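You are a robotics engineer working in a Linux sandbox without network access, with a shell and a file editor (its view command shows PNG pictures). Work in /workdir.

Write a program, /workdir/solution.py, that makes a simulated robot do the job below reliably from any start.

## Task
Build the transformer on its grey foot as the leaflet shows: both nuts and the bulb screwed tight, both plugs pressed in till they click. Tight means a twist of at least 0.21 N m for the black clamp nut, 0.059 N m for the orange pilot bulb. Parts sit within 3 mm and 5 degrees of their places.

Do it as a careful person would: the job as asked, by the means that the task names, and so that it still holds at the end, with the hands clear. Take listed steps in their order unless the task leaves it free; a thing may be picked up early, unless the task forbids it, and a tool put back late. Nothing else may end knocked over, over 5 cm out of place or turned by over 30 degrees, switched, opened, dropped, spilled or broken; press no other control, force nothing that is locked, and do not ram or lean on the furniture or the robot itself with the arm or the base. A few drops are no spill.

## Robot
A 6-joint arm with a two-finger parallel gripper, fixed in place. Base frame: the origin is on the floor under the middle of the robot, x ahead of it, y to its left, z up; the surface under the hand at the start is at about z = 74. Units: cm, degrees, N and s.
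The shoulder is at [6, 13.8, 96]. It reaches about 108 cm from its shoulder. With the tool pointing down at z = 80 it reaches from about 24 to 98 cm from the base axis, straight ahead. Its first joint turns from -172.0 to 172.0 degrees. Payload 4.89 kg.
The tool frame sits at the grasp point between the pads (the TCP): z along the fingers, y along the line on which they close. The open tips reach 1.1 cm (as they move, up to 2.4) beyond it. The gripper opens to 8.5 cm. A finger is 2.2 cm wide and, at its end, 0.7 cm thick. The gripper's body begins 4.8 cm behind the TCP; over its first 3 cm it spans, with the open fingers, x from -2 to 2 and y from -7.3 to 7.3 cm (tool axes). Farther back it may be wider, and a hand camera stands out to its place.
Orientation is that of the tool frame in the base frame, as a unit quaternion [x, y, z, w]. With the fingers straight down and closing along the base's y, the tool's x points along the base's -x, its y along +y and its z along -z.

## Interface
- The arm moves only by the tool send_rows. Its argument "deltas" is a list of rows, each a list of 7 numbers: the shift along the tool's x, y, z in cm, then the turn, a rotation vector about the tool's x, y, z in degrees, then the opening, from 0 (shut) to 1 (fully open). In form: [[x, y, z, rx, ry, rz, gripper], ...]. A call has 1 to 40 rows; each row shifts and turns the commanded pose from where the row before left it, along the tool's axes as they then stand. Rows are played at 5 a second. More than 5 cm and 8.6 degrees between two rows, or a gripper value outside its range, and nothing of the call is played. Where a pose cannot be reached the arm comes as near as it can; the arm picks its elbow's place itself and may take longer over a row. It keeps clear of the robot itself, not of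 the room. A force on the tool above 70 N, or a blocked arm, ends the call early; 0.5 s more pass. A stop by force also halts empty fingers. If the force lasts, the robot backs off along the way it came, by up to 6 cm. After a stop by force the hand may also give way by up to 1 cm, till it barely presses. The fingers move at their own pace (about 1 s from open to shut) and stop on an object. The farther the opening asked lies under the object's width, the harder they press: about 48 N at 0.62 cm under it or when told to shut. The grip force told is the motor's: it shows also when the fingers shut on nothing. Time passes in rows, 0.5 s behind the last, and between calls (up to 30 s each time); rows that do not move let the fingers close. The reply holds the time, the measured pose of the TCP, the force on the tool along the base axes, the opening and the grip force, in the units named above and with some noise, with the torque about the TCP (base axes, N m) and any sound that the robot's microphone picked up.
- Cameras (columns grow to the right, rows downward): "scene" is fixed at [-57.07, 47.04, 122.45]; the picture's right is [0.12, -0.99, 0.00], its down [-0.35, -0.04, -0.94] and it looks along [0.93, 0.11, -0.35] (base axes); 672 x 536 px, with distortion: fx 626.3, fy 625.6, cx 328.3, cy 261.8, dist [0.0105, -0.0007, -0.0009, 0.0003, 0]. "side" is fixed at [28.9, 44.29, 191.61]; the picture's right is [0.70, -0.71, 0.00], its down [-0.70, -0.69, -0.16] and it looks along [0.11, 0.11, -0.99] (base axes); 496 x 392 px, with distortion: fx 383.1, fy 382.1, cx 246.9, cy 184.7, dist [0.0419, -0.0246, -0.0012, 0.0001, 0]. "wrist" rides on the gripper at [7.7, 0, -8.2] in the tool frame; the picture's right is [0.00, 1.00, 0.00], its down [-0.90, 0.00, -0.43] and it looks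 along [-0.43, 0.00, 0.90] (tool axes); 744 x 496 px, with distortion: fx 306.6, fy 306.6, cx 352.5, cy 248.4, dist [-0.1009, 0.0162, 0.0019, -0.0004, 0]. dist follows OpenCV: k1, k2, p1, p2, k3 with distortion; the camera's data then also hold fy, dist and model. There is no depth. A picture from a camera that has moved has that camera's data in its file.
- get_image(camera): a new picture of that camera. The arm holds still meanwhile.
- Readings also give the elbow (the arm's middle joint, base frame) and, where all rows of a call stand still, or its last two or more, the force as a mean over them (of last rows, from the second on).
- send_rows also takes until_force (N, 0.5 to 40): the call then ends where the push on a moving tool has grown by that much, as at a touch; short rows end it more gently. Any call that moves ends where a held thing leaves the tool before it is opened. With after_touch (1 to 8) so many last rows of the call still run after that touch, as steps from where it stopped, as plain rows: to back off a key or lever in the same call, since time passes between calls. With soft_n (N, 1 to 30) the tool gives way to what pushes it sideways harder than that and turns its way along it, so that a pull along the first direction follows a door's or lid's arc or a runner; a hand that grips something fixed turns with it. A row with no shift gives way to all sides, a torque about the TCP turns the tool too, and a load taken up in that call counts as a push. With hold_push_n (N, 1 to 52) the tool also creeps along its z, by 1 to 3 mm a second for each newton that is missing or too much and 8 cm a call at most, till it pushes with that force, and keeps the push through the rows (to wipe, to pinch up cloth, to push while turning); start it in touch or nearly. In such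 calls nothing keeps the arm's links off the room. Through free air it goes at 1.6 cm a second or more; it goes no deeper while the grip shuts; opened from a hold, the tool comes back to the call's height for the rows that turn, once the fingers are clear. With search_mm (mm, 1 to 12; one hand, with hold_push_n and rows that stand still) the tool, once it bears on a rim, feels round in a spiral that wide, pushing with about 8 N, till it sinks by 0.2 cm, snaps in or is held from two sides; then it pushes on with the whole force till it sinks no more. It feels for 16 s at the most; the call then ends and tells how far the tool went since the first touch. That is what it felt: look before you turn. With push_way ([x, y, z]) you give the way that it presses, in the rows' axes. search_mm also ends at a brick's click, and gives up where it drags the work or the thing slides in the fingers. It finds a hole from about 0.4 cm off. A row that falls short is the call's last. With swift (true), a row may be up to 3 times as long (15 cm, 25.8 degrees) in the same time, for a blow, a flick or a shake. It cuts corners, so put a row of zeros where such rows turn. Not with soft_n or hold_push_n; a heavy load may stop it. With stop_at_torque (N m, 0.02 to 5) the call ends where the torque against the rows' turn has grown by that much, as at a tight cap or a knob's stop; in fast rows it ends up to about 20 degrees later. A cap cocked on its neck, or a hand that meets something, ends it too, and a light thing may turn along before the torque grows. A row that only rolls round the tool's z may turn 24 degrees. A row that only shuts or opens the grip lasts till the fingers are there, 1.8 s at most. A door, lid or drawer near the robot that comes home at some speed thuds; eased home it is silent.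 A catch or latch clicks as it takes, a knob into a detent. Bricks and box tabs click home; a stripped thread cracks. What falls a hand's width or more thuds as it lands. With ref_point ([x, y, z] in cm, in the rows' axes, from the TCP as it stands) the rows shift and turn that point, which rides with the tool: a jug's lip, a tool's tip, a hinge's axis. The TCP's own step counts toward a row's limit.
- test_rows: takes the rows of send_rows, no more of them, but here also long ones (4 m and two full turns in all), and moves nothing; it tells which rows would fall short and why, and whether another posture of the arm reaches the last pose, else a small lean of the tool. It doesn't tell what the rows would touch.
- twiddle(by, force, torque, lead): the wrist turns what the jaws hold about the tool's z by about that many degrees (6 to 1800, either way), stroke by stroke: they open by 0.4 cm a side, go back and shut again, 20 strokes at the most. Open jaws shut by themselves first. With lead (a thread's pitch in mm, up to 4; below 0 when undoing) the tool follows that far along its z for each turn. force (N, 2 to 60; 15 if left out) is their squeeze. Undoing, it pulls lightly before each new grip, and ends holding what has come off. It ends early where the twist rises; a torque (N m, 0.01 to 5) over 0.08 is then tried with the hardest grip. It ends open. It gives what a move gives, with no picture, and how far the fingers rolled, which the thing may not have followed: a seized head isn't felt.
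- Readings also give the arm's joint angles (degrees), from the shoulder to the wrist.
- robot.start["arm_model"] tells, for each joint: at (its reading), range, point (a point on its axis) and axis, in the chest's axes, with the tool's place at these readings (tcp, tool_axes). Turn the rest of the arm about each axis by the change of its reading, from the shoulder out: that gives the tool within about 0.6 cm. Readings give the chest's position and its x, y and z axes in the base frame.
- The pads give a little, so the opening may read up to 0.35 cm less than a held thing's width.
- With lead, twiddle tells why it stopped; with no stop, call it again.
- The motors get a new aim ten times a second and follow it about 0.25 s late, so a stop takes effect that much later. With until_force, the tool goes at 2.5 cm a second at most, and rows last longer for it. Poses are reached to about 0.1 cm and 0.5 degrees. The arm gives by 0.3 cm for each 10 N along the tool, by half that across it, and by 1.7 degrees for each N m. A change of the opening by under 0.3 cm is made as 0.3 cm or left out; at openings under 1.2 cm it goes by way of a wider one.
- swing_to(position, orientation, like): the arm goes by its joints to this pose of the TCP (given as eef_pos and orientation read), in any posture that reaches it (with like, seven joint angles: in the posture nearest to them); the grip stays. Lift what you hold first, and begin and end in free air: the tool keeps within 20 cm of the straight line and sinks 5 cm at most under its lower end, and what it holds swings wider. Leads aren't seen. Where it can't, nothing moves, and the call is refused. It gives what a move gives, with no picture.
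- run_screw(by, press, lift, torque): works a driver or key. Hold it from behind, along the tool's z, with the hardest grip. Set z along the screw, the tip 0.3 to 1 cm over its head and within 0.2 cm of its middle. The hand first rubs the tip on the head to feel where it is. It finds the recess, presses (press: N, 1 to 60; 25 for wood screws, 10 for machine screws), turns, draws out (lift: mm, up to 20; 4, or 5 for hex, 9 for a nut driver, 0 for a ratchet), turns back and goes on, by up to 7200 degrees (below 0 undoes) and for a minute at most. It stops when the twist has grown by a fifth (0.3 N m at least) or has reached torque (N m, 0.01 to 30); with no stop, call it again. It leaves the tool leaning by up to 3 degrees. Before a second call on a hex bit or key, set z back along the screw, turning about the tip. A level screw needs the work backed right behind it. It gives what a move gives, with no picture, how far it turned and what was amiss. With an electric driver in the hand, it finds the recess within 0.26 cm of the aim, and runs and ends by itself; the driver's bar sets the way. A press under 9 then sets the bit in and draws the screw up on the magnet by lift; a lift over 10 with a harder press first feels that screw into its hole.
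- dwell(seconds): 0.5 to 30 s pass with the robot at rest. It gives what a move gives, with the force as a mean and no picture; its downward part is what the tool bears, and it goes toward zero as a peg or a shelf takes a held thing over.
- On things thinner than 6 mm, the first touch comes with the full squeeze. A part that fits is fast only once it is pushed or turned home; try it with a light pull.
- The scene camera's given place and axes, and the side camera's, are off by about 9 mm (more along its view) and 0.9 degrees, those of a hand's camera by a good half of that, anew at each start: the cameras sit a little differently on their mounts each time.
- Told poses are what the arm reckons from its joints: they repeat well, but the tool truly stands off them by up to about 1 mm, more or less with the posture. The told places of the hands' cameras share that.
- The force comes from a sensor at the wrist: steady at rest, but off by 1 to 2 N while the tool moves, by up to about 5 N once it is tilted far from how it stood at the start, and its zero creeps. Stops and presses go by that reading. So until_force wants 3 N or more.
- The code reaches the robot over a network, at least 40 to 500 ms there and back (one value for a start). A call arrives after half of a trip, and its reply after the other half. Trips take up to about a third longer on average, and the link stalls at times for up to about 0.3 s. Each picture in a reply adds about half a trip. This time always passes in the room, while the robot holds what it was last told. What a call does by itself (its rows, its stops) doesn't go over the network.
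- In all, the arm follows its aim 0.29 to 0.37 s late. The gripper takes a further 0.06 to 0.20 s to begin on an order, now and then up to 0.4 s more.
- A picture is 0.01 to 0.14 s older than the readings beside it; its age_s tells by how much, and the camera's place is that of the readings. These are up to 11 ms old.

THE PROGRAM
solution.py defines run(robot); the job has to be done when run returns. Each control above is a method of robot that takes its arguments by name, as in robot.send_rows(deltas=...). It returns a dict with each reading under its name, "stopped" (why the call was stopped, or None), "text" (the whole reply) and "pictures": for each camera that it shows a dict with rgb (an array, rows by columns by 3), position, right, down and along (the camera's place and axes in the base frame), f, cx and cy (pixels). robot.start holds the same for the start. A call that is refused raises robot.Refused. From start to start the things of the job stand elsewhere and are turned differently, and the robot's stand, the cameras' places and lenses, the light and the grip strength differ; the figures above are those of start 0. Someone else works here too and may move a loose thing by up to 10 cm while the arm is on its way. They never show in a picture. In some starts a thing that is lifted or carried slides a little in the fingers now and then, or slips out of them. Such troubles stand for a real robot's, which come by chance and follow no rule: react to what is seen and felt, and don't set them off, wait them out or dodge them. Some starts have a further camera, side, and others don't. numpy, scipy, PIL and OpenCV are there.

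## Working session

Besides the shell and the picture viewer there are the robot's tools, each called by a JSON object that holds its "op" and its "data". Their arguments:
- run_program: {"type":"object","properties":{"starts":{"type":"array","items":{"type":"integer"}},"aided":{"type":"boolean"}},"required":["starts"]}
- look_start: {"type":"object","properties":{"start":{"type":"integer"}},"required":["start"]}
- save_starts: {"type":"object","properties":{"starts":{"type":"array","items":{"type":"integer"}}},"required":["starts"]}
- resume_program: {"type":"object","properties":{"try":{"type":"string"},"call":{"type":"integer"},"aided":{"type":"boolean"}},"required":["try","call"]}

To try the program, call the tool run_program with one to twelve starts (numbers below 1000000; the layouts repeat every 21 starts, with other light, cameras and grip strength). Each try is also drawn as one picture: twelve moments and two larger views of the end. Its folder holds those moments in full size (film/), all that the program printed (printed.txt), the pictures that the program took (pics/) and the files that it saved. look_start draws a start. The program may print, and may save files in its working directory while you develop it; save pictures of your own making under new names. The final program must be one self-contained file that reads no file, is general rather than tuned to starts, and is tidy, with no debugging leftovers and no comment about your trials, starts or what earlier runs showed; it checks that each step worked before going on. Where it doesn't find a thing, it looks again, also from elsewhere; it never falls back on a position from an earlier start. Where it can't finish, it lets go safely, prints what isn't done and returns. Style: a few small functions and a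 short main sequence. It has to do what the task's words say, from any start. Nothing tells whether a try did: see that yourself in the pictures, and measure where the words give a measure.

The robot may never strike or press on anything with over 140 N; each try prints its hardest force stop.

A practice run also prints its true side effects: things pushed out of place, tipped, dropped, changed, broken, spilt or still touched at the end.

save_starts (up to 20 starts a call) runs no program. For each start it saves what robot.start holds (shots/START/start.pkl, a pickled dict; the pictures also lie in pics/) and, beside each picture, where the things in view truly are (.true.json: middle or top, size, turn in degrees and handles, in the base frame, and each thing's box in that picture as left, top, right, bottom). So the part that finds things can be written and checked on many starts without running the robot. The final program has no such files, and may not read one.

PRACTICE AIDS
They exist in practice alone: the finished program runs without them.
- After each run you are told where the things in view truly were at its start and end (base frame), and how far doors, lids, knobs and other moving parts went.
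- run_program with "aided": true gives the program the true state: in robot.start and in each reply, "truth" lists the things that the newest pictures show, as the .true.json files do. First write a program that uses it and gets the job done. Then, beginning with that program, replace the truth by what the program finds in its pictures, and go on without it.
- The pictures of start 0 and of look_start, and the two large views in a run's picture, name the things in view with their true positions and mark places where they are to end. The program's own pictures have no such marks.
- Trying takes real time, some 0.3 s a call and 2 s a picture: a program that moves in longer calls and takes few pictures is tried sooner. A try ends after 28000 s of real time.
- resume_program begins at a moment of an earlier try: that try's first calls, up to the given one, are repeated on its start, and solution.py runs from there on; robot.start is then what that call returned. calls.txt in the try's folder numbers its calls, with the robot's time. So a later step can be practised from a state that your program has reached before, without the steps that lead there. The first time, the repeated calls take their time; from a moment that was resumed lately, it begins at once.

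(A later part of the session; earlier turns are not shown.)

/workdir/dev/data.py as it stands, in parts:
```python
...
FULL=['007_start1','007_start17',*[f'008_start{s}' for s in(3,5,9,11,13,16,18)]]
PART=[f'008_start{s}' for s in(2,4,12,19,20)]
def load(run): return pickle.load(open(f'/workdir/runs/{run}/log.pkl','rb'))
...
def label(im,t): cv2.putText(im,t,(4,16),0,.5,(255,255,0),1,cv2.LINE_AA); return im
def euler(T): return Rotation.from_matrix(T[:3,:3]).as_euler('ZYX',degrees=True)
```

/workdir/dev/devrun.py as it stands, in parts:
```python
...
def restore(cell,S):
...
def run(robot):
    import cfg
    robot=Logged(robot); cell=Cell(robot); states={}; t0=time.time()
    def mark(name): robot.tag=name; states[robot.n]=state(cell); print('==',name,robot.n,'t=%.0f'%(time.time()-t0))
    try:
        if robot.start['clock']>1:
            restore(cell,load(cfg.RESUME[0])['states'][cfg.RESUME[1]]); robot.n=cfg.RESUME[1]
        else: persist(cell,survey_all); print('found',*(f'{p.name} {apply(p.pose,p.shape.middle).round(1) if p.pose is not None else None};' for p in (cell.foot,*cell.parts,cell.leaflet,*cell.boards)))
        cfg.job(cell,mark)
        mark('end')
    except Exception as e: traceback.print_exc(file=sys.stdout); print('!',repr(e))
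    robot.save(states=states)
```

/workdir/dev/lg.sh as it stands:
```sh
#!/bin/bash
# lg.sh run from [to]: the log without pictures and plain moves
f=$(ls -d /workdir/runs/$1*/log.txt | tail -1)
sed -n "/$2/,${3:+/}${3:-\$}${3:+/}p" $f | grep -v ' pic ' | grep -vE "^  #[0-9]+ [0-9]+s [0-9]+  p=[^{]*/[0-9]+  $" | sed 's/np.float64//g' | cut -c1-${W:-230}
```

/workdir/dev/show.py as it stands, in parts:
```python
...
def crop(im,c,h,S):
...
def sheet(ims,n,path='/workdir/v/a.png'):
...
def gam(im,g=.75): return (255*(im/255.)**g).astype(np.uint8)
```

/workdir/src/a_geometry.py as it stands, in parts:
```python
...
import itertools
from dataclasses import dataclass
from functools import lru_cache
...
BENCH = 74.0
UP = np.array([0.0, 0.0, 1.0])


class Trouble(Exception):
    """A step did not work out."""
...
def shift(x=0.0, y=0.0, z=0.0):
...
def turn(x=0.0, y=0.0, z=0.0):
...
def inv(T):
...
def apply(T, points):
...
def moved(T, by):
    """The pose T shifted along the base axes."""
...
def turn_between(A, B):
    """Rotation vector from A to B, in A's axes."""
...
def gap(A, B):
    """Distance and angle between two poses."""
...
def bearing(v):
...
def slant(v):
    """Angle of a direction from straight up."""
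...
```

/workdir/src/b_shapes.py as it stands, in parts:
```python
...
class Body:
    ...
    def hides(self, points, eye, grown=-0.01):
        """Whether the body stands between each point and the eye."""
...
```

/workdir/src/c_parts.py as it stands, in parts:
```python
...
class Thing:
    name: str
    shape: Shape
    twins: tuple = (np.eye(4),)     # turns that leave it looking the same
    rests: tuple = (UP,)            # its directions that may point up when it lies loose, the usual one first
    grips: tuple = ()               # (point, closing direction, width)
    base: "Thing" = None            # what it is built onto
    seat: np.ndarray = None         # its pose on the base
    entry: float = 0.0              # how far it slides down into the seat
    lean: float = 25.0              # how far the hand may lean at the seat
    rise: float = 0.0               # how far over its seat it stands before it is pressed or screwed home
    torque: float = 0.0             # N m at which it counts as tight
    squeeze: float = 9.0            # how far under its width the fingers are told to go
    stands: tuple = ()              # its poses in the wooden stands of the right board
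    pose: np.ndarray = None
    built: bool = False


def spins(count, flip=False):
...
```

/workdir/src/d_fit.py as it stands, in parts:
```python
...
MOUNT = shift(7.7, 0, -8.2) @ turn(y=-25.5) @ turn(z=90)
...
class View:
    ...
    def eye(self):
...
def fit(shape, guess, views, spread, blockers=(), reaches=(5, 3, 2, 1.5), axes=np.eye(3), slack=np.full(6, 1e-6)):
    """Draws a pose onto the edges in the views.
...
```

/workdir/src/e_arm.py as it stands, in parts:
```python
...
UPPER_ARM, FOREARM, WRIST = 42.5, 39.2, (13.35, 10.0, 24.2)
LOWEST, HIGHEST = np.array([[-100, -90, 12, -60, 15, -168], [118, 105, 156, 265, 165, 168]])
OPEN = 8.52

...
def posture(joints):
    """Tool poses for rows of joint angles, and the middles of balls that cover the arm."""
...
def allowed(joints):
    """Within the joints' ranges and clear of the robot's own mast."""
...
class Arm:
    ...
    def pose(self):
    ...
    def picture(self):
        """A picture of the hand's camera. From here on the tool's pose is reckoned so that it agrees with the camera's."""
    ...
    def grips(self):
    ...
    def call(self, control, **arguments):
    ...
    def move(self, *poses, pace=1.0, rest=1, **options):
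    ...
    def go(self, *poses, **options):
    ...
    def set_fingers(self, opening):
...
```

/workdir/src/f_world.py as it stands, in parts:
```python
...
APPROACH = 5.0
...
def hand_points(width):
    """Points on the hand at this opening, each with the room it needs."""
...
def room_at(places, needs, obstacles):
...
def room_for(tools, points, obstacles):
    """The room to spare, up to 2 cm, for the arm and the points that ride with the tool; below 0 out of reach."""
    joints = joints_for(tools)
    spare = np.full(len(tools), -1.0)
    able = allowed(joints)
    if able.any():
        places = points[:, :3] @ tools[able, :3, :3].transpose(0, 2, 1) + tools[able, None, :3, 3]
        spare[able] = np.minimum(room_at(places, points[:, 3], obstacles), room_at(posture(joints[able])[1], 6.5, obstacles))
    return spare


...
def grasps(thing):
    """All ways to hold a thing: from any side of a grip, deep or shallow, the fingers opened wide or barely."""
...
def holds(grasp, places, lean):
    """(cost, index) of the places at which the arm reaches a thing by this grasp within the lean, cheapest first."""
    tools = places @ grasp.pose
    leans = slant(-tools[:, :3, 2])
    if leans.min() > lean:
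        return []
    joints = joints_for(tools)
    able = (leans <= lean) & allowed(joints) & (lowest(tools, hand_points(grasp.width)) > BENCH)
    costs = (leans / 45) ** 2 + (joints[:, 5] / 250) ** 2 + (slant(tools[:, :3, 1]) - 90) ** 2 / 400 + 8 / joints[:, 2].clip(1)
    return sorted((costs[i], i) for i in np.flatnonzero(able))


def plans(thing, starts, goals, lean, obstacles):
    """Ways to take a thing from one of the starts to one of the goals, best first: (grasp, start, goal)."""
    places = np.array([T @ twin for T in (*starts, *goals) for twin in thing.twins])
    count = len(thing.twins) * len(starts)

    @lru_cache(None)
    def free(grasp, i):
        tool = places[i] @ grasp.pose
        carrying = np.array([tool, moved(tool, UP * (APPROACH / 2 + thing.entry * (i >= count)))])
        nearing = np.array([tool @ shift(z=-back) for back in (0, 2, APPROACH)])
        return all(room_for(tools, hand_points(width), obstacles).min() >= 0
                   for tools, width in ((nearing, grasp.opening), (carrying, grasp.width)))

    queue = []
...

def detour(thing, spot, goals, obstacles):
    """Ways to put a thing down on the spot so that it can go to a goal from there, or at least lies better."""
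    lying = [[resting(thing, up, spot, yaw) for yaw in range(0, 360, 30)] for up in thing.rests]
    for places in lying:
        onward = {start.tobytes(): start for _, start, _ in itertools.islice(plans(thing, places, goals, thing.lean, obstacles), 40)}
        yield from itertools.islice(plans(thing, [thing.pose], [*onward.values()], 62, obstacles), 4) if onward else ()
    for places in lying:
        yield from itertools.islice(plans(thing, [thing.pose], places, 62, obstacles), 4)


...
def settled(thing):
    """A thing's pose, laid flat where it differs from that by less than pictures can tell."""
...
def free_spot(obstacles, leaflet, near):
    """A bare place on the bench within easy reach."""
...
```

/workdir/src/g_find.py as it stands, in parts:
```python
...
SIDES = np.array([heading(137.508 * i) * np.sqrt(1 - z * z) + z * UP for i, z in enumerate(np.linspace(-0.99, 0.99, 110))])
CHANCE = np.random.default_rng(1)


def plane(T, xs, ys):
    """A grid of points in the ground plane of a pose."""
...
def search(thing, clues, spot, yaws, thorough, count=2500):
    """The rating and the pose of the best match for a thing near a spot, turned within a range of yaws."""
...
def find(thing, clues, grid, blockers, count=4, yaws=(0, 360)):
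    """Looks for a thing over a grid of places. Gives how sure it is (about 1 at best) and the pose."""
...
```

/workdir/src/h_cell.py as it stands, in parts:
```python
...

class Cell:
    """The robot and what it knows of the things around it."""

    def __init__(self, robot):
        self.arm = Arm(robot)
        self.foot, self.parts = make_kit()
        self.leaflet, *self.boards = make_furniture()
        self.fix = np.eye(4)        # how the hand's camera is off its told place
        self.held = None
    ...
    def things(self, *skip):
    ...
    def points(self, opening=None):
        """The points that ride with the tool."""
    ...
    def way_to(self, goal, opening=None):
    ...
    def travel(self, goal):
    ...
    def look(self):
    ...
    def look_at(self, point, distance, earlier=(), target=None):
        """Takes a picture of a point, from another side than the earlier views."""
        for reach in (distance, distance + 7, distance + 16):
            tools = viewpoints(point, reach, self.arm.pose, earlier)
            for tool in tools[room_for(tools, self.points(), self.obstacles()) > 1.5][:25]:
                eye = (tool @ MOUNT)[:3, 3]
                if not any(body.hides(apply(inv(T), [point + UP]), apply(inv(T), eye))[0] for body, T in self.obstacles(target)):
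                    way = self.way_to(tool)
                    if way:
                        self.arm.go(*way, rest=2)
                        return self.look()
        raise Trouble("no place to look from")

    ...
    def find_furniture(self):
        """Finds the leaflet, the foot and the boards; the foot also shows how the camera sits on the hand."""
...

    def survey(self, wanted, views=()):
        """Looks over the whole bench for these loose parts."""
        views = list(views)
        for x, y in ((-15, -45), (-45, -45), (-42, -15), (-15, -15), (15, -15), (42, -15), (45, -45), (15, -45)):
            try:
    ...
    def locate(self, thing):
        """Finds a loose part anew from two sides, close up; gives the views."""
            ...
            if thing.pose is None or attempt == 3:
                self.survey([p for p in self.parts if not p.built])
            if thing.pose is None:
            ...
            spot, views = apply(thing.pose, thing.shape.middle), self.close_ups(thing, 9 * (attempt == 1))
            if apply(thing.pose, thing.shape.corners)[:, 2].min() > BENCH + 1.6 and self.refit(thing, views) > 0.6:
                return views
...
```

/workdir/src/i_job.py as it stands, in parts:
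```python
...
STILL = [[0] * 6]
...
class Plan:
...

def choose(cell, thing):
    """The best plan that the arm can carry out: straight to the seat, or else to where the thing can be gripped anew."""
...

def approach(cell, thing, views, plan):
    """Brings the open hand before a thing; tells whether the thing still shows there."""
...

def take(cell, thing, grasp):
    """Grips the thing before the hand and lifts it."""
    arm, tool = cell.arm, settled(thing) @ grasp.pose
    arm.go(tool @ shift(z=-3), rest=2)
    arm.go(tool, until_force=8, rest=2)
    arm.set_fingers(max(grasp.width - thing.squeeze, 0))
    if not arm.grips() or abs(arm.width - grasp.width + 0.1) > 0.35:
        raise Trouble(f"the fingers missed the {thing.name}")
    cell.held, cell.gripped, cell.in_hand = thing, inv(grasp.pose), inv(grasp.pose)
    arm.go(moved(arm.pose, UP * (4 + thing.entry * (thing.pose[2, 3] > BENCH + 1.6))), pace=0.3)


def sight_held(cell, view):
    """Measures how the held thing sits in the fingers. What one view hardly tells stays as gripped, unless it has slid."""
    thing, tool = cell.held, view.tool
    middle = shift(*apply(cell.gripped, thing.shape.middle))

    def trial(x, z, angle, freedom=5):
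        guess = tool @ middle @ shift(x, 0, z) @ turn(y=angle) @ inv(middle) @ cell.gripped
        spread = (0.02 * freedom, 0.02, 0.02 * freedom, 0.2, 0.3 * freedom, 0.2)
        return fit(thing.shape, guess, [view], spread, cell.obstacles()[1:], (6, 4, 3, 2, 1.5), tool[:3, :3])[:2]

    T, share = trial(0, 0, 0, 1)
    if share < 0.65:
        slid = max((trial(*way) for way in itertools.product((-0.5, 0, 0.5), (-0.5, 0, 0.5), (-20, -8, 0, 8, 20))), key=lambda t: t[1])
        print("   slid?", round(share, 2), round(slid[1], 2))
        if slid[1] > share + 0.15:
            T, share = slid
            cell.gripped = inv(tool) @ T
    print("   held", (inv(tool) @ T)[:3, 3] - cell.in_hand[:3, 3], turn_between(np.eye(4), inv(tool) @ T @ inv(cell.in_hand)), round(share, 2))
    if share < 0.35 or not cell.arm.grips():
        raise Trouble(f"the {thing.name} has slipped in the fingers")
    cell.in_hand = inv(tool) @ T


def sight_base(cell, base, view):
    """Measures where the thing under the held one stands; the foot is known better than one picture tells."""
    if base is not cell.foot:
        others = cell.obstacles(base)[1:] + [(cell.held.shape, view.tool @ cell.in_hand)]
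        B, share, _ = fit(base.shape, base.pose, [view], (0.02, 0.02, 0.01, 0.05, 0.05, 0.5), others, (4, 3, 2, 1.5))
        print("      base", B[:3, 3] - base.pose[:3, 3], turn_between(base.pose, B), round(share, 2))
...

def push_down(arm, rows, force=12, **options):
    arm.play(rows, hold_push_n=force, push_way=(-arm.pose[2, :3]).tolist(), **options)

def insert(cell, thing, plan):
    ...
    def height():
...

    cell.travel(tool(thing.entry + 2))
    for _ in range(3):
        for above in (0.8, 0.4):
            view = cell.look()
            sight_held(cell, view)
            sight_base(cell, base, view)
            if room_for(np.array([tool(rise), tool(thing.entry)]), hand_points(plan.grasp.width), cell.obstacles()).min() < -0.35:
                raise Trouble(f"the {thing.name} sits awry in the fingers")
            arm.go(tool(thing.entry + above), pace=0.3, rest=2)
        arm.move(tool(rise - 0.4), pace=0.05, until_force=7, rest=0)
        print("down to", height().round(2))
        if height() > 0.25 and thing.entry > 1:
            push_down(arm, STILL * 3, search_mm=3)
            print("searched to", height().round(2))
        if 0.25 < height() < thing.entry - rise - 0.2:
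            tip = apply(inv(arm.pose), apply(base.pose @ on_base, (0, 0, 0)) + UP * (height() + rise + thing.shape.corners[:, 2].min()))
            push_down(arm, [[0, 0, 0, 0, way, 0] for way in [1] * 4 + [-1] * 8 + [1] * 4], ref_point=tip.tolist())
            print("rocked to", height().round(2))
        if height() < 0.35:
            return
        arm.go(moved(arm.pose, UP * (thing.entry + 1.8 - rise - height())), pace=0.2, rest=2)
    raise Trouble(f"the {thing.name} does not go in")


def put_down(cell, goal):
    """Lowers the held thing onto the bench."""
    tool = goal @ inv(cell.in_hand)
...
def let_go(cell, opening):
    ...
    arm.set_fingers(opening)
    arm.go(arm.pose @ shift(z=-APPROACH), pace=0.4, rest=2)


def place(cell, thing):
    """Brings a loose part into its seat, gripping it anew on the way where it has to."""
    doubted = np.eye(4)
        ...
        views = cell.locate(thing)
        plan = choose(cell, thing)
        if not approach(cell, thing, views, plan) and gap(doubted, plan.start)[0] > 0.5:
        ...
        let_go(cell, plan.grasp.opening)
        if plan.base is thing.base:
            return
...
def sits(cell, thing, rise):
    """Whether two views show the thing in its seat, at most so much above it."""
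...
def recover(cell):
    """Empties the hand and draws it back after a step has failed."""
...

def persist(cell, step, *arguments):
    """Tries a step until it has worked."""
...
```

```bash
cd /workdir; W=215 dev/lg.sh 020_start1 '== plug' '== bulb' | grep -v "^locate" | sed 's/stopped in row//; s/the tool went since the first touch/went/; s/it sank and bears again, or is held from two sides/SANK/; s/ref_point=[^]]*]//; s/hold_push_n/hp/; s/until_force/uf/' | grep -vE "^ +(held|base) \[ ?-?0\.0[0-3]? +-?0\.0?[0-3]? +-?0\.0?[0-3]? *\]" | cut -c1-170 | head -80
```

```text
== plug 253 t=938
take plug shift [0.01 0.61] [0.98 0.96] lean 45.0 grasp [0.   1.61 2.51] [1. 0. 0.] [ 0.   -0.71 -0.71] 4.3 board
  #262 900s 3 uf=8 p=69.08 -56.54 76.55 F=-3.7 -0.9 2.2 M=0.05 -0.05 0.11 w=4.37/0  
      base [0.01 0.01 0.04] [-0.01 -0.06 -0.19] 0.63
   held [-0.  0. -0.] [ 0.   -0.   -0.01] 0.86
  #270 918s 10 uf=7 p=45.35 -38.30 79.03 F=-3.9 -0.7 3.5 M=0.05 -0.07 0.03 w=3.6/50  10: touch 
down to 0.07
take plug shift [0.   0.78] [0.98 0.95] lean 3.0 grasp [0.   0.   2.48] [1. 0. 0.] [ 0. -0. -1.] 5.2 blue coil
  #281 939s 3 uf=8 p=46.85 -37.85 78.99 F=0.7 -1.4 0.7 M=0.18 0.09 0.02 w=5.16/0  
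   slid? 0.53 0.84
   held [-0.1   0.   -0.04] [-0.03 -7.86  0.04] 0.84
      base [ 0.    0.02 -0.  ] [-0.01  0.    0.01] 0.67
  #289 955s 8 uf=7 p=69.50 -9.25 83.47 F=1.2 -1.7 1.0 M=0.23 0.10 -0.02 w=3.6/50  5: touch 
down to 0.83
  #290 967s 3 hp=12 search_mm=3 p=70.08 -9.16 83.20 F=0.7 -1.5 8.5 M=0.13 0.14 -0.06 w=3.6/50  3: SANK {'went': [0.
searched to 0.57
  #291 972s 16 hp=12  p=70.09 -9.17 83.19 F=-3.6 -0.9 11.4 M=0.17 0.46 -0.28 w=3.6/50  
rocked to 0.56
   held [-0. -0. -0.] [ 0.    0.02 -0.  ] 0.91
      base [ 0.04 -0.    0.  ] [-0.   -0.    0.78] 0.75
   held [-0.  0. -0.] [ 0.01 -0.   -0.02] 0.89
  #297 980s 7 uf=7 p=69.55 -9.29 83.44 F=1.5 -1.3 1.3 M=0.18 0.17 -0.03 w=3.6/50  5: touch 
down to 0.79
  #298 992s 3 hp=12 search_mm=3 p=70.11 -9.07 83.19 F=0.6 -1.9 8.5 M=0.06 0.23 -0.06 w=3.6/49  3: SANK {'went': [0.
searched to 0.55
  #299 996s 16 hp=12  p=70.12 -9.08 83.18 F=-1.8 -2.0 11.7 M=0.15 0.42 -0.01 w=3.6/50  
rocked to 0.54
   held [ 0. -0. -0.] [0.   0.05 0.  ] 0.89
   held [-0. -0. -0.] [-0.   -0.02  0.  ] 0.91
      base [0.   0.01 0.  ] [-0.   -0.   -0.05] 0.64
  #305 1005s 7 uf=7 p=69.59 -9.21 83.42 F=2.0 -1.9 2.0 M=0.19 0.20 -0.03 w=3.6/50  5: touch 
down to 0.78
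  #306 1018s 3 hp=12 search_mm=3 p=70.15 -9.07 83.15 F=1.4 -1.9 8.5 M=0.20 0.20 -0.05 w=3.6/50  3: SANK {'went': [0
searched to 0.51
  #307 1022s 16 hp=12  p=70.16 -9.10 83.15 F=-1.0 -1.5 10.0 M=0.26 0.35 -0.05 w=3.6/49  
rocked to 0.51
! Trouble: the plug does not go in.
  #309 1027s 5 uf=25 p=70.16 -9.09 88.21 F=1.1 -1.7 -0.2 M=0.26 0.18 -0.08 w=3.6/50  
  #311 1034s 10 uf=5 p=46.19 -17.81 77.86 F=1.4 -1.8 2.7 M=0.29 0.23 0.00 w=3.6/50  10: touch 
take plug shift [0.02 0.62] [0.91 0.84] lean 52.0 grasp [ 0.    1.81 -0.49] [1. 0. 0.] [ 0.   -0.79  0.61] 5.2 None
  #326 1068s 3 uf=8 p=52.65 -20.60 76.33 F=4.3 -1.8 0.6 M=0.19 0.34 -0.03 w=5.16/0  
  #330 1079s 10 uf=5 p=46.00 -17.30 76.76 F=-0.5 -1.0 1.3 M=0.17 0.06 0.15 w=3.6/50  10: touch 
take plug shift [0.03 0.47] [0.84 0.79] lean 45.0 grasp [0.   1.61 2.51] [1. 0. 0.] [ 0.   -0.71 -0.71] 5.2 board
  #341 1106s 3 uf=8 p=47.55 -19.89 76.54 F=1.8 -1.1 1.8 M=-0.02 0.10 0.08 w=5.16/0  
   held [-0.02  0.04 -0.01] [-0.06  0.19  0.06] 0.8
      base [-0.    0.02  0.02] [0.02 0.   0.03] 0.7
   held [-0.    0.   -0.01] [ 0.01 -0.07 -0.01] 0.85
  #349 1122s 10 uf=7 p=45.44 -38.28 79.00 F=-3.1 -0.4 3.0 M=0.02 -0.01 0.02 w=3.6/48  10: touch 
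down to 0.04
take plug shift [0.02 0.83] [0.97 0.94] lean 1.0 grasp [ 0.   -0.    2.48] [-1.  0.  0.] [ 0.  0. -1.] 5.2 blue coil
  #360 1145s 3 uf=8 p=47.00 -37.91 79.01 F=0.7 -1.3 1.0 M=0.19 0.11 0.01 w=5.16/0  
   held [-0.   -0.    0.01] [ 0.   -0.07  0.  ] 0.74
      base [-0.02  0.04  0.  ] [ 0.    0.   -0.88] 0.73
  #368 1160s 8 uf=7 p=69.37 -9.29 83.16 F=0.9 -0.6 3.4 M=0.10 0.13 0.03 w=3.6/50  8: touch 
down to 0.48
  #369 1169s 3 hp=12 search_mm=3 p=69.10 -9.47 82.70 F=1.4 -1.1 8.7 M=0.12 0.16 0.07 w=3.6/49  3: SANK {'went': [-0
searched to 0.03
sits plug [0.02 0.13 0.55] [-1.85 -1.94  0.79] 0.97
  #379 1187s 6 uf=5 p=69.23 -9.39 84.36 F=0.7 -1.0 2.4 M=0.16 0.03 0.01 w=0.0/40  6: touch 
  #380 1191s 15 hp=50 p=69.21 -9.39 83.74 F=-6.2 3.1 40.8 M=0.19 0.47 -0.14 w=0.0/40  {'heard': 'snap'}
sits plug [-0.01  0.05 -0.02] [-1.11 -2.3   0.44] 0.94
== holder 384 t=1354
take holder shift [0.01 0.31] [0.95 0.92] lean 53.0 grasp [0.   1.57 2.95] [1. 0. 0.] [ 0.   -0.61 -0.79] 5.2 board
  #393 1221s 3 uf=8 p=53.82 -58.02 78.43 F=-1.7 0.1 0.4 M=0.03 0.00 0.18 w=5.21/0  1: touch 
! Trouble: the arm stopped on its way:  1: the force on the tool changed by as much as was asked; the commanded pose now lies on the row's line, as far along as the tool 
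take holder shift [0.   0.34] [0.9  0.88] lean 45.0 grasp [0.   1.61 2.51] [1. 0. 0.] [ 0.   -0.71 -0.71] 5.2 board
  #404 1243s 3 uf=8 p=54.81 -58.85 77.64 F=-1.2 0.4 1.2 M=0.03 -0.01 0.17 w=5.24/1  1: touch 
! Trouble: the arm stopped on its way:  1: the force on the tool changed by as much as was asked; the commanded pose now lies on the row's line, as far along as the tool 
take holder shift [0.01 1.21] [0.92 0.91] lean 45.0 grasp [0.   1.61 2.51] [1. 0. 0.] [ 0.   -0.71 -0.71] 5.2 board
  #415 1264s 3 uf=8 p=55.40 -59.77 76.64 F=-1.8 -0.2 0.6 M=0.03 -0.04 0.20 w=5.21/0  
   held [-0.01  0.05  0.  ] [-0.05  0.04  0.04] 0.78
   held [-0.  0. -0.] [-0.    0.02  0.  ] 0.77
  #423 1282s 10 uf=7 p=45.45 -38.31 80.47 F=-3.3 -0.1 2.8 M=-0.04 -0.04 -0.03 w=3.6/50  5: touch 
down to 1.49
  #424 1300s 3 hp=12 search_mm=3 p=45.37 -38.04 80.45 F=-3.7 -0.5 10.3 M=0.06 0.00 0.04 w=3.6/50  {'went': [-0.06, 0.26, 0.01]}
searched to 1.46
   held [-0.    0.   -0.01] [ 0.01 -0.01 -0.  ] 0.76
   held [-0. -0.  0.] [ 0.   -0.04 -0.  ] 0.78
      base [ 0.  0. -0.] [0.01 0.03 0.21] 0.32
  #430 1308s 10 uf=7 p=45.47 -38.23 80.47 F=-3.3 -1.3 3.8 M=0.03 0.09 0.08 w=3.6/50  5: touch 
```

```bash
cd /workdir/dev; export OMP_NUM_THREADS=1; cat > look.py <<'EOF'
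# look.py RUN size halfwidth cx cy call... : crops of logged pictures by call number (halfwidth 0: whole picture)
from data import *
import glob,os
run=os.path.basename(sorted(glob.glob(f'/workdir/runs/{sys.argv[1]}*'))[-1])
D=load(run); size,h,cx,cy=map(int,sys.argv[2:6]); L=[l for l in D['log'] if l['cam']=='wrist']
def one(n):
    l=min(L,key=lambda l:abs(l['n']-n)); im=picture(l)['rgb']
    return label(gam(crop(im,np.array([cx,cy]),h,size) if h else cv2.resize(im,(size,size*2//3),interpolation=cv2.INTER_AREA),.8),str(l['n']))
ims=[one(int(i)) for i in sys.argv[6:]]
sheet(ims,min(len(ims),1200//size))
EOF
python look.py 020_start1 400 0 0 0 255 279 285 386 391 402 413 419 421
```

```text
(no output)
```

View /workdir/v/a.png

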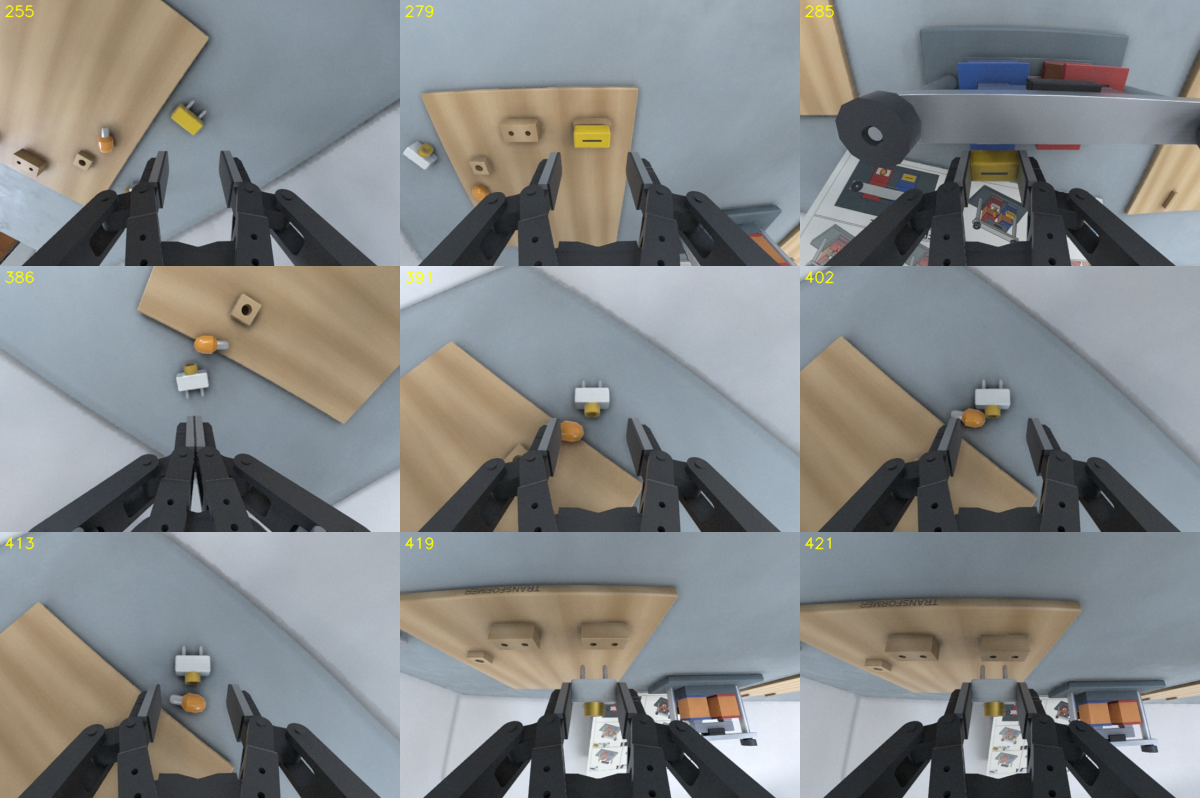

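```bash
cd /workdir/dev; export OMP_NUM_THREADS=1; cat > t.py <<'EOF'
from data import *
for run in FULL+PART:
    D=load(run); P=[(l['r']['clock'],t['centre'],t['yaw']) for l in D['log'] for t in (l['truth'] or []) if 'pilot' in t['name']]
    B=[t for l in D['log'] for t in (l['truth'] or []) if 'right transformer' in t['name']]
    if not P: print(run,'none'); continue
    idx=sorted({0,len(P)//4,len(P)//2,len(P)-1})
    print(run[4:],' | '.join(f'{P[i][0]:.0f}s {P[i][1]} {P[i][2]:.0f}' for i in (idx if run.endswith('t11') else [0,-1])), 'board',B and (B[0]['centre'],B[0]['yaw']))
EOF
python t.py; grep -E "^  #(9|17|19|31) " ../runs/020_start1/log.txt | cut -c1-60; sed -n '/== core/,+2p' ../runs/020_start1/log.txt | cut -c1-60;  grep -B1 -E "^(down to|searched)" ../runs/020_start1/log.txt | tail -14 | cut -c1-130
```

```text
start1 0s [61.3, -51.3, 75.8] 129 | 144s [61.3, -51.3, 75.8] 129 board ([59.9, -42.5, 75.2], -77.0)
start17 0s [57.9, 65.8, 75.8] 44 | 120s [57.9, 65.8, 75.8] 44 board ([70.6, 53.8, 75.2], 7.0)
start3 0s [76.3, 51.1, 75.8] -75 | 130s [76.3, 51.1, 75.8] -75 board ([69.5, 57.9, 75.2], 9.0)
start5 0s [66.3, -34.7, 74.9] 66 | 125s [66.3, -34.7, 74.9] 66 board ([66.6, -19.6, 75.2], -82.0)
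start9 0s [62.2, -58.7, 74.9] -174 | 156s [62.2, -58.7, 74.9] -174 board ([60.6, -36.8, 75.2], -82.0)
start11 0s [74.2, 78.2, 74.9] 77 | 25s [78.3, 79.7, 74.9] -103 | 55s [82.5, 78.7, 74.9] -103 | 116s [91.0, 76.8, 74.9] -103 board ([68.6, 58.3, 75.2], 12.0)
start13 0s [92.0, 23.7, 75.8] -111 | 116s [92.0, 23.7, 75.8] -111 board ([82.8, 23.0, 75.2], -26.0)
start16 0s [59.2, 53.6, 74.9] 118 | 119s [59.2, 53.6, 74.9] 118 board ([76.0, 53.4, 75.2], -5.0)
start18 0s [60.6, -28.6, 75.8] -86 | 127s [60.6, -28.6, 75.8] -86 board ([66.6, -28.8, 75.2], -88.0)
start2 0s [87.2, -4.6, 75.8] 36 | 25s [87.2, -4.6, 75.8] 36 board ([98.0, -1.2, 75.2], -35.0)
start4 0s [70.6, 54.4, 75.8] 72 | 22s [70.6, 54.4, 75.8] 72 board ([82.8, 55.6, 75.2], 3.0)
start12 0s [68.0, 48.3, 74.9] -110 | 24s [68.0, 48.3, 74.9] -110 board ([80.8, 55.8, 75.2], 10.0)
start19 0s [29.1, -61.7, 75.8] -70 | 23s [29.1, -61.7, 75.8] -70 board ([30.1, -72.6, 75.2], -127.0)
start20 0s [21.6, -54.9, 74.9] 112 | 24s [21.6, -54.9, 74.9] 112 board ([33.8, -68.5, 75.2], -134.0)
  #9 22s 10  p=71.17 -9.87 96.81 F=1.3 -0.4 0.0 M=0.11 0.18 
  #17 40s 9  p=42.20 6.14 100.48 F=-0.1 0.0 -0.4 M=0.04 0.16
  #19 44s 11  p=43.64 35.71 100.45 F=0.0 0.5 0.0 M=0.07 0.01
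  #31 64s 9  p=47.05 -25.18 99.95 F=1.1 0.3 -0.6 M=0.04 0.11
== core 32 t=96
  #33 99s 17  p=85.60 21.04 91.47 F=0.5 0.2 -0.1 M=0.03 0.03
  #34 pic 19 core
searched to 1.46
--
  #461 1400s 10 until_force=7 p=45.49 -38.17 80.40 F=-3.8 -1.0 3.1 M=0.05 -0.01 0.08 w=3.6/50 stopped in row 5: touch 
down to 1.43
  #462 1418s 3 hold_push_n=12 search_mm=3 p=45.48 -37.87 80.42 F=-4.0 -0.5 10.3 M=0.16 -0.11 0.12 w=3.6/50  {'the tool went since 
searched to 1.44
--
  #468 1426s 10 until_force=7 p=45.35 -38.33 80.40 F=-3.4 -0.4 2.4 M=-0.03 -0.06 0.00 w=3.6/50 stopped in row 5: touch 
down to 1.44
  #469 1434s 3 hold_push_n=12 search_mm=3 p=45.59 -38.59 79.01 F=-4.0 -0.0 9.8 M=-0.05 0.07 0.01 w=3.6/50 stopped in row 3: it san
searched to 0.05
--
  #488 1472s 8 until_force=7 p=67.58 -2.73 82.84 F=0.6 -0.6 -1.9 M=0.09 0.06 0.04 w=3.6/47 stopped in row 8: touch 
down to 0.1
```

```bash
cd /workdir; export OMP_NUM_THREADS=1; python - <<'EOF'
s=open('src/e_arm.py').read()
s=s.replace("[[-100, -90, 12, -60, 15, -168]","[[-100, -90, 1, -60, 15, -168]")
s=s.replace("OPEN = 8.52","OPEN, BENT = 8.52, 17.0      # the full opening, and the least bend that plans leave in the elbow")
open('src/e_arm.py','w').write(s)
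s=open('src/a_geometry.py').read()
s=s.replace("UP = np.array([0.0, 0.0, 1.0])\n","UP = np.array([0.0, 0.0, 1.0])\nCHANCE = np.random.default_rng(1)\n")
open('src/a_geometry.py','w').write(s)
s=open('src/g_find.py').read()
s=s.replace("CHANCE = np.random.default_rng(1)\n","")
open('src/g_find.py','w').write(s)
s=open('src/c_parts.py').read()
s=s.replace("    built: bool = False\n","    built: bool = False\n    failures: int = 0\n")
open('src/c_parts.py','w').write(s)

s=open('src/f_world.py').read()
s=s.replace("""        spare[able] = np.minimum(room_at(places, points[:, 3], obstacles), room_at(posture(joints[able])[1], 6.5, obstacles))
""","""        spare[able] = np.min([room_at(places, points[:, 3], obstacles), room_at(posture(joints[able])[1], 6.5, obstacles),
                              np.maximum((joints[able, 2] - BENT) / 4, -0.5)], axis=0)
""")
s=s.replace("able = (leans <= lean) & allowed(joints) & (","able = (leans <= lean) & allowed(joints) & (joints[:, 2] > BENT) & (")
s=s.replace("return sorted((costs[i], i) for i in np.flatnonzero(able))","return sorted((costs[i], i) for i in np.flatnonzero(able))")
a=s.index('def plans('); b=s.index('def detour(')
s=s[:a]+'''def hidden(point, tool, obstacles):
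    """Whether something stands between the hand's camera and a point."""
    return any(body.hides(apply(inv(T), [point]), apply(inv(T), (tool @ MOUNT)[:3, 3]))[0] for body, T in obstacles)


def plans(thing, starts, goals, lean, obstacles):
    """Ways to take a thing from one of the starts to one of the goals, best first: (grasp, start, goal)."""
    places = np.array([T @ twin for T in (*starts, *goals) for twin in thing.twins])
    count = len(thing.twins) * len(starts)

    def drawback(grasp, i):
        tool, middle, lift = places[i] @ grasp.pose, apply(places[i], thing.shape.middle), UP * (2.5 + thing.entry * (i >= count))
        nearing = np.array([tool @ shift(z=-back) for back in (0, 2, APPROACH)])
        for tools, width in ((nearing, grasp.opening), (np.array([tool, moved(tool, lift)]), grasp.width)):
            if room_for(tools, hand_points(width), obstacles).min() < 0:
                return np.inf
        if i < count:
            return 0.5 * hidden(middle, nearing[-1], obstacles)
        return 1.5 * hidden(middle + lift - 2 * UP, moved(tool, lift - 2 * UP), obstacles)

    queue, rated = [], set()
    for grasp in grasps(thing):
        picks = holds(grasp, places[:count], 62)
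        puts = picks and [(2 * cost, count + i) for cost, i in holds(grasp, places[count:], lean)]
        if puts:
            own = grasp.cost + thing.failures * CHANCE.random()
            heapq.heappush(queue, (own + picks[0][0] + puts[0][0], id(grasp), own, grasp, picks, puts))
    while queue:
        *_, own, grasp, picks, puts = heapq.heappop(queue)
        options = next((options for options in (puts, picks) if (grasp, options[0][1]) not in rated), None)
        if options:
            cost, i = options.pop(0)
            rated.add((grasp, i))
            bisect.insort(options, (cost + drawback(grasp, i), i))
        else:
            yield grasp, places[picks.pop(0)[1]], places[puts[0][1]]
        if picks and picks[0][0] + puts[0][0] < np.inf:
            heapq.heappush(queue, (own + picks[0][0] + puts[0][0], id(grasp), own, grasp, picks, puts))


'''+s[b:]
open('src/f_world.py','w').write(s)
s=open('src/a_geometry.py').read()
open('src/a_geometry.py','w').write("import bisect\n"+s)

s=open('src/h_cell.py').read()
s=s.replace("""                eye = (tool @ MOUNT)[:3, 3]
                if not any(body.hides(apply(inv(T), [point + UP]), apply(inv(T), eye))[0] for body, T in self.obstacles(target)):
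                    way = self.way_to(tool)
                    if way:
                        self.arm.go(*way, rest=2)
                        return self.look()
""","""                way = not hidden(point + UP, tool, self.obstacles(target)) and self.way_to(tool)
                if way:
                    self.arm.go(*way, rest=2)
                    return self.look()
""")
s=s.replace('''    def survey(self, wanted, views=()):
        """Looks over the whole bench for these loose parts."""
        views = list(views)
''','''    def survey(self, views=()):
        """Looks over the whole bench for the loose parts."""
        views, wanted = list(views), [p for p in self.parts if not p.built and not raised(p)]
''')
s=s.replace("self.survey([p for p in self.parts if not p.built])","self.survey()")
s=s.replace("if apply(thing.pose, thing.shape.corners)[:, 2].min() > BENCH + 1.6 and self.refit","if raised(thing) and self.refit")
s=s.replace('''class Cell:''','''def raised(thing):
    """Whether a thing is held up by a seat or a stand."""
    return thing.pose is not None and thing.pose[2, 3] > BENCH + 1 and apply(thing.pose, thing.shape.corners)[:, 2].min() > BENCH + 1.05


class Cell:''')
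s=s.replace("thing.pose is not None and thing.pose[2, 3] > BENCH + 1 and apply(thing.pose, thing.shape.corners)[:, 2].min() > BENCH + 1.05","""thing.pose is not None and (apply(thing.pose, thing.shape.corners)[:, 2].min() > BENCH + 1.6
                                       or bool(thing.stands) and slant(thing.pose[:3, 2]) < 15)""")
s+='''
    def follow(self, base):
        """Checks whether the foot or the board with the stands has been moved, with all that it carries."""
        before, views = base.pose, []
        for _ in range(3):
            views.append(self.look_at(apply(before, base.shape.middle), 30, views, base))
        reach = base.shape.radius * np.hypot(*base.shape.half[:2]) / base.shape.radius
        riders = [p for p in self.parts if raised(p) and np.linalg.norm((p.pose - before)[:2, 3]) < reach]
        blockers = [(t.shape, t.pose) for t in self.things(base)]
        if fit(base.shape, before, views, np.full(6, 0.02), blockers, (2, 1.5))[1] < 0.45:
            clues, known = self.clues(views, base, *riders)
            grid = plane(pose((*before[:2, 3], BENCH)), *[range(-14, 15)] * 2)
            merit, T = find(base, clues, grid, known, yaws=bearing(before[:3, 0]) + np.array([-50, 50]))
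            print("follow", base.name, round(merit, 2), T is not None and np.array(gap(before, T)))
            if merit > 0.15:
                T = fit(base.shape, pose((*T[:2, 3], before[2, 3])) @ turn(z=bearing(T[:3, 0])), views, (1, 1, 0.02, 0.02, 0.02, 3), known)[0]
                for thing in (base, *riders):
                    thing.pose = T @ inv(before) @ thing.pose
'''
s=s.replace("reach = base.shape.radius * np.hypot(*base.shape.half[:2]) / base.shape.radius\n        riders = [p for p in self.parts if raised(p) and np.linalg.norm((p.pose - before)[:2, 3]) < reach]","riders = [p for p in self.parts if raised(p) and (np.abs((inv(before) @ p.pose)[:2, 3]) < base.shape.half[:2]).all()]")
open('src/h_cell.py','w').write(s)

s=open('src/i_job.py').read()
a=s.index('def choose('); b=s.index('def approach(')
s=s[:a]+'''def choose(cell, thing, target):
    """The best plan that the arm can carry out: straight into the target, or else to where the thing can be gripped anew."""
    obstacles, board = cell.obstacles(thing), cell.boards[1]
    seats = [target.pose @ thing.seat] if target is thing.base else []
    stands = [board.pose @ T for T in thing.stands if not raised(thing)]
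    spot = free_spot(obstacles, cell.leaflet.pose, thing.pose[:3, 3])
    for base, choices in ((target, plans(thing, [thing.pose], seats, thing.lean, obstacles)),
                          (board, plans(thing, [thing.pose], stands, 62, obstacles)),
                          (None, detour(thing, spot, seats + stands, obstacles))):
        for grasp, start, goal in itertools.islice(choices, 10):
            way = cell.way_to(start @ grasp.pose @ shift(z=-APPROACH), grasp.opening)
            if way:
                return Plan(grasp, start, goal, base, way)
    raise Trouble(f"there is no way to take the {thing.name}")


'''+s[b:]
a=s.index('def take('); b=s.index('def push_down(')
s=s[:a]+'''def take(cell, thing, grasp):
    """Grips the thing before the hand and lifts it."""
    arm, tool = cell.arm, settled(thing) @ grasp.pose
    tool = tool @ turn(y=turn_between(tool, arm.pose)[1])
    arm.go(tool @ shift(z=-3), rest=2)
    arm.move(tool, until_force=8, rest=2)
    if gap(arm.pose, tool)[0] > 0.3:
        raise Trouble(f"the hand does not get at the {thing.name}")
    off = inv(settled(thing) @ grasp.pose) @ arm.pose
    arm.set_fingers(max(grasp.width - thing.squeeze, 0))
    if not arm.grips() or abs(arm.width - grasp.width + 0.1) > 0.35:
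        raise Trouble(f"the fingers missed the {thing.name}")
    cell.held = thing
    cell.gripped = cell.in_hand = inv(grasp.pose @ shift(off[0, 3], 0, off[2, 3]) @ turn(y=turn_between(np.eye(4), off)[1]))
    arm.go(moved(arm.pose, UP * (4 + thing.entry * raised(thing))), pace=0.3)


def best_fit(shape, guesses, view, spread, blockers, axes=np.eye(3), reaches=(6, 4, 3, 2, 1.5)):
    return max((fit(shape, T, [view], spread, blockers, reaches, axes)[:2] for T in guesses), key=lambda found: found[1])


def sight_held(cell, view):
    """Measures how the held thing sits in the fingers. What one view hardly tells stays as gripped, unless it has slid."""
    thing, tool, blockers = cell.held, view.tool, cell.obstacles()[1:]
    T, share = best_fit(thing.shape, [tool @ cell.gripped], view, (0.02, 0.02, 0.02, 0.2, 0.3, 0.2), blockers, tool[:3, :3])
    if share < 0.65:
        middle = shift(*apply(cell.gripped, thing.shape.middle))
        guesses = [tool @ middle @ shift(x, 0, z) @ turn(y=angle) @ inv(middle) @ cell.gripped
                   for x in (-0.5, 0, 0.5) for z in (-0.4, 0, 0.5, 1) for angle in (-20, -8, 0, 8, 20)]
        slid = best_fit(thing.shape, guesses, view, (0.1, 0.02, 0.1, 0.2, 1.5, 0.2), blockers, tool[:3, :3])
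        print("   slid?", round(share, 2), round(slid[1], 2))
        if slid[1] > share + 0.15:
            T, share = slid
            cell.gripped = inv(tool) @ T
    print("   held", (inv(tool) @ T)[:3, 3] - cell.in_hand[:3, 3], turn_between(np.eye(4), inv(tool) @ T @ inv(cell.in_hand)), round(share, 2))
    if share < 0.35 or not cell.arm.grips():
        raise Trouble(f"the {thing.name} has slipped in the fingers")
    cell.in_hand = inv(tool) @ T


def sight_base(cell, base, view):
    """Measures where the thing under the held one stands. The foot is known better than one view tells; a board slides easily."""
    blockers = cell.obstacles(base)[1:] + [(cell.held.shape, view.tool @ cell.in_hand)]
    B, share = best_fit(base.shape, [base.pose], view, (0.02, 0.02, 0.01, 0.05, 0.05, 0.5), blockers)
    if base in cell.boards and share < 0.6:
        guesses = [base.pose @ shift(x, y) for x in (-1, 0, 1) for y in (-1, 0, 1)]
        B, share = max((B, share), best_fit(base.shape, guesses, view, (1, 1, 0.01, 0.05, 0.05, 2), blockers, reaches=(14, 9, 6, 4, 3, 2, 1.5)),
                       key=lambda found: found[1])
    print("      base", B[:3, 3] - base.pose[:3, 3], turn_between(base.pose, B), round(share, 2))
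    if base is not cell.foot:
        base.pose = B


'''+s[b:]
a=s.index('    cell.travel(tool(thing.entry + 2))'); b=s.index('def put_down(')
s=s[:a]+'''    cell.travel(tool(thing.entry + 2))
    for attempt in range(3):
        for above in (0.8, 0.4):
            view = cell.look()
            sight_held(cell, view)
            sight_base(cell, base, view)
            if room_for(np.array([tool(rise), tool(thing.entry)]), hand_points(plan.grasp.width), cell.obstacles()).min() < -0.55:
                raise Trouble(f"the {thing.name} sits awry in the fingers")
            arm.go(tool(thing.entry + above), pace=0.3, rest=2)
        if arm.move(tool(rise - 0.7), pace=0.05, until_force=7, rest=0) or not arm.grips():
            raise Trouble(f"the {thing.name} does not meet the {base.name}")
        print("down to", height().round(2))
        if height() > 0.25 and thing.entry > 1:
            push_down(arm, STILL * 3, search_mm=3)
            print("searched to", height().round(2))
        if 0.25 < height() < thing.entry - rise - 0.2:
            tip = apply(inv(arm.pose), apply(base.pose @ on_base, (0, 0, 0)) + UP * (height() + rise + thing.shape.corners[:, 2].min()))
            push_down(arm, [[0, 0, 0, 0, way, 0] for way in [1] * 4 + [-1] * 8 + [1] * 4], ref_point=tip.tolist())
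            print("rocked to", height().round(2))
        if height() < 0.35:
            return
        arm.go(moved(arm.pose, UP * (thing.entry + 2 + attempt - rise - height())), pace=0.2, rest=2)
    raise Trouble(f"the {thing.name} does not go in")


'''+s[b:]
s=s.replace("    arm.go(arm.pose @ shift(z=-APPROACH), pace=0.4, rest=2)\n\n\ndef place","    arm.move(arm.pose @ shift(z=-APPROACH), pace=0.4, rest=2)\n\n\ndef place")
s=s.replace('''def place(cell, thing):
    """Brings a loose part into its seat, gripping it anew on the way where it has to."""''','''def place(cell, thing, target):
    """Brings a loose part into its seat or stand, gripping it anew on the way where it has to."""''')
s=s.replace("plan = choose(cell, thing)","plan = choose(cell, thing, target)").replace("if plan.base is thing.base:","if plan.base is target:").replace("place(cell, thing)\n","place(cell, thing, thing.base)\n")
a=s.index('def persist(')
s=s[:a]+'''def park(cell, bulb):
    """Stands the bulb in its stand, where it can't roll away."""
    if not raised(bulb):
        place(cell, bulb, cell.boards[1])
    cell.locate(bulb)
    if not raised(bulb):
        raise Trouble("the bulb is not in its stand")


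def persist(cell, step, thing, tries=6):
    """Tries a step until it has worked; after a failure it looks at what may have changed."""
    thing.failures = 0
    while True:
        try:
            if thing.failures:
                cell.follow(cell.foot)
                if thing.stands:
                    cell.follow(cell.boards[1])
            if thing.failures in (2, 4):
                cell.survey()
            return step(cell, thing)
        except Trouble as trouble:
            print(f"! Trouble: {trouble}.")
            recover(cell)
            thing.failures += 1
            if thing.failures == tries:
                raise


def run(robot):
    cell = Cell(robot)
    try:
        cell.survey(cell.find_furniture())
        with suppress(Trouble):
            persist(cell, park, cell.parts[-1], tries=3)
        for thing in cell.parts:
            persist(cell, mount, thing)
        print("The transformer is built.")
    except (Trouble, robot.Refused) as trouble:
        print(f"Stopped because {trouble}. Not mounted: {', '.join(p.name for p in cell.parts if not p.built)}.")
'''
open('src/i_job.py','w').write(s)
s=open('src/a_geometry.py').read()
open('src/a_geometry.py','w').write(s.replace("from dataclasses","from contextlib import suppress\nfrom dataclasses"))
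s=open('src/f_world.py').read()
s=s.replace("""    count = len(thing.twins) * len(starts)

    def drawback""","""    count = len(thing.twins) * len(starts)

    def drawback""").replace("""    queue, rated = [], set()
    for grasp in grasps(thing):""","""    queue, rated = [], set()
    for grasp in grasps(thing) if goals else ():""")
open('src/f_world.py','w').write(s)
s=open('dev/devrun.py').read()
s=s.replace("persist(cell,survey_all)","cell.survey(cell.find_furniture())")
open('dev/devrun.py','w').write(s)
EOF
cat > dev/cfg.py <<'EOF'
from i_job import *
import i_job
RESUME=None
QUICK=True   # nuts are set on but not screwed
def job(cell,mark):
    if not cell.parts[0].built:
        mark('park')
        with suppress(Trouble): persist(cell,park,cell.parts[-1],tries=2)
    for p in cell.parts:
        if p.built: continue
        mark(p.name)
        if QUICK and p.name=='nut': persist(cell,set_nut,p,tries=3)
        else: persist(cell,mount,p,tries=3)
def set_nut(cell,p):
    if not sits(cell,p,p.rise):
        place(cell,p,p.base)
        if not sits(cell,p,p.rise): raise Trouble('nut does not sit')
    p.built=True
EOF
cat > dev/t.py <<'EOF'
from replay import *
from devrun import *
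D=load('020_start1'); cell=Cell(Fake); restore(cell,D['states'][384]); B=cell.boards[1]; print(B.pose[:3,3],euler(B.pose))
cell.held=cell.parts[9]; cell.in_hand=shift(z=-20)
for n in (419,421,426,466):
    l=min(D['log'],key=lambda l:abs(l['n']-n)); v=view(l,cell.fix); t=time.time(); sight_base(cell,B,v); print(l['n'],B.pose[:3,3],euler(B.pose),apply(B.pose,(-7.5,-11.5,0)),time.time()-t)
EOF
cd dev; python t.py
```

```text
[ 59.91 -42.44  73.99] [-76.7   -0.05  -0.02]
      base [-0.27  0.72 -0.  ] [ 0.04  0.02 -1.16] 0.65
419 [ 59.64 -41.72  73.98] [-77.86  -0.03   0.01] [ 46.82 -36.81  73.98] 0.520932674407959
      base [ 0.07 -0.02  0.  ] [ 0.02  0.01 -0.03] 0.62
421 [ 59.71 -41.74  73.99] [-77.89  -0.02   0.04] [ 46.89 -36.82  73.98] 0.49720215797424316
      base [ 0.    0.01 -0.  ] [0.01 0.02 0.11] 0.65
426 [ 59.71 -41.73  73.98] [-77.78   0.01   0.04] [ 46.88 -36.84  73.98] 0.03675365447998047
      base [-0. -0.  0.] [ 0.02 -0.   -0.13] 0.59
466 [ 59.71 -41.73  73.99] [-77.91   0.01   0.06] [ 46.89 -36.81  73.97] 0.4970583915710449
```

```bash
cd /workdir; cat > dev/sum.py <<'EOF'
# sum.py PREFIX: one compact line per step of each run
import sys,glob,re
for d in sorted(glob.glob(f'/workdir/runs/{sys.argv[1]}*')):
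    out=d.split('/')[-1]+':'; t=''
    for l in open(d+'/log.txt'):
        l=l.rstrip(); w=l.split()
        if l.startswith('=='): out+=f" | {l[3:7].strip()}@{w[-2]}"; t=w[-1]
        elif l.startswith('take'): out+=' '+{'None':'B','board':'S'}.get(w[-1],'')+'L'+re.search(r'lean (\d+)',l)[1]
        elif l.startswith('down to'): out+=f' d{float(w[-1]):.1f}' if abs(float(w[-1]))>.22 else ''
        elif l.startswith('searched'): out+=f' s{float(w[-1]):.1f}'
        elif l.startswith('rocked'): out+=f' r{float(w[-1]):.1f}'
        elif l.startswith('   slid'): out+=' slid' if float(w[2])>float(w[1])+.15 else f' low{w[1]}'
        elif l.startswith('   twist'): out+=f' T{w[1]}'
        elif l.startswith('locate'):
            v=[float(x) for x in re.findall(r'-?\d+\.\d*',l)]
            if len(v)<4 or v[0]<.45 or max(map(abs,v[1:]))>1: out+=f' ({l[7:]})'
        elif l.startswith(('follow','!','No view')): out+=f'\n      [{l[:100]}]'
        elif 'heard' in l and "'snap'" not in l: out+=' HEARD'+l.split("'heard':")[1][:20]
    print(out,t)
EOF
```

```text
(no output)
```

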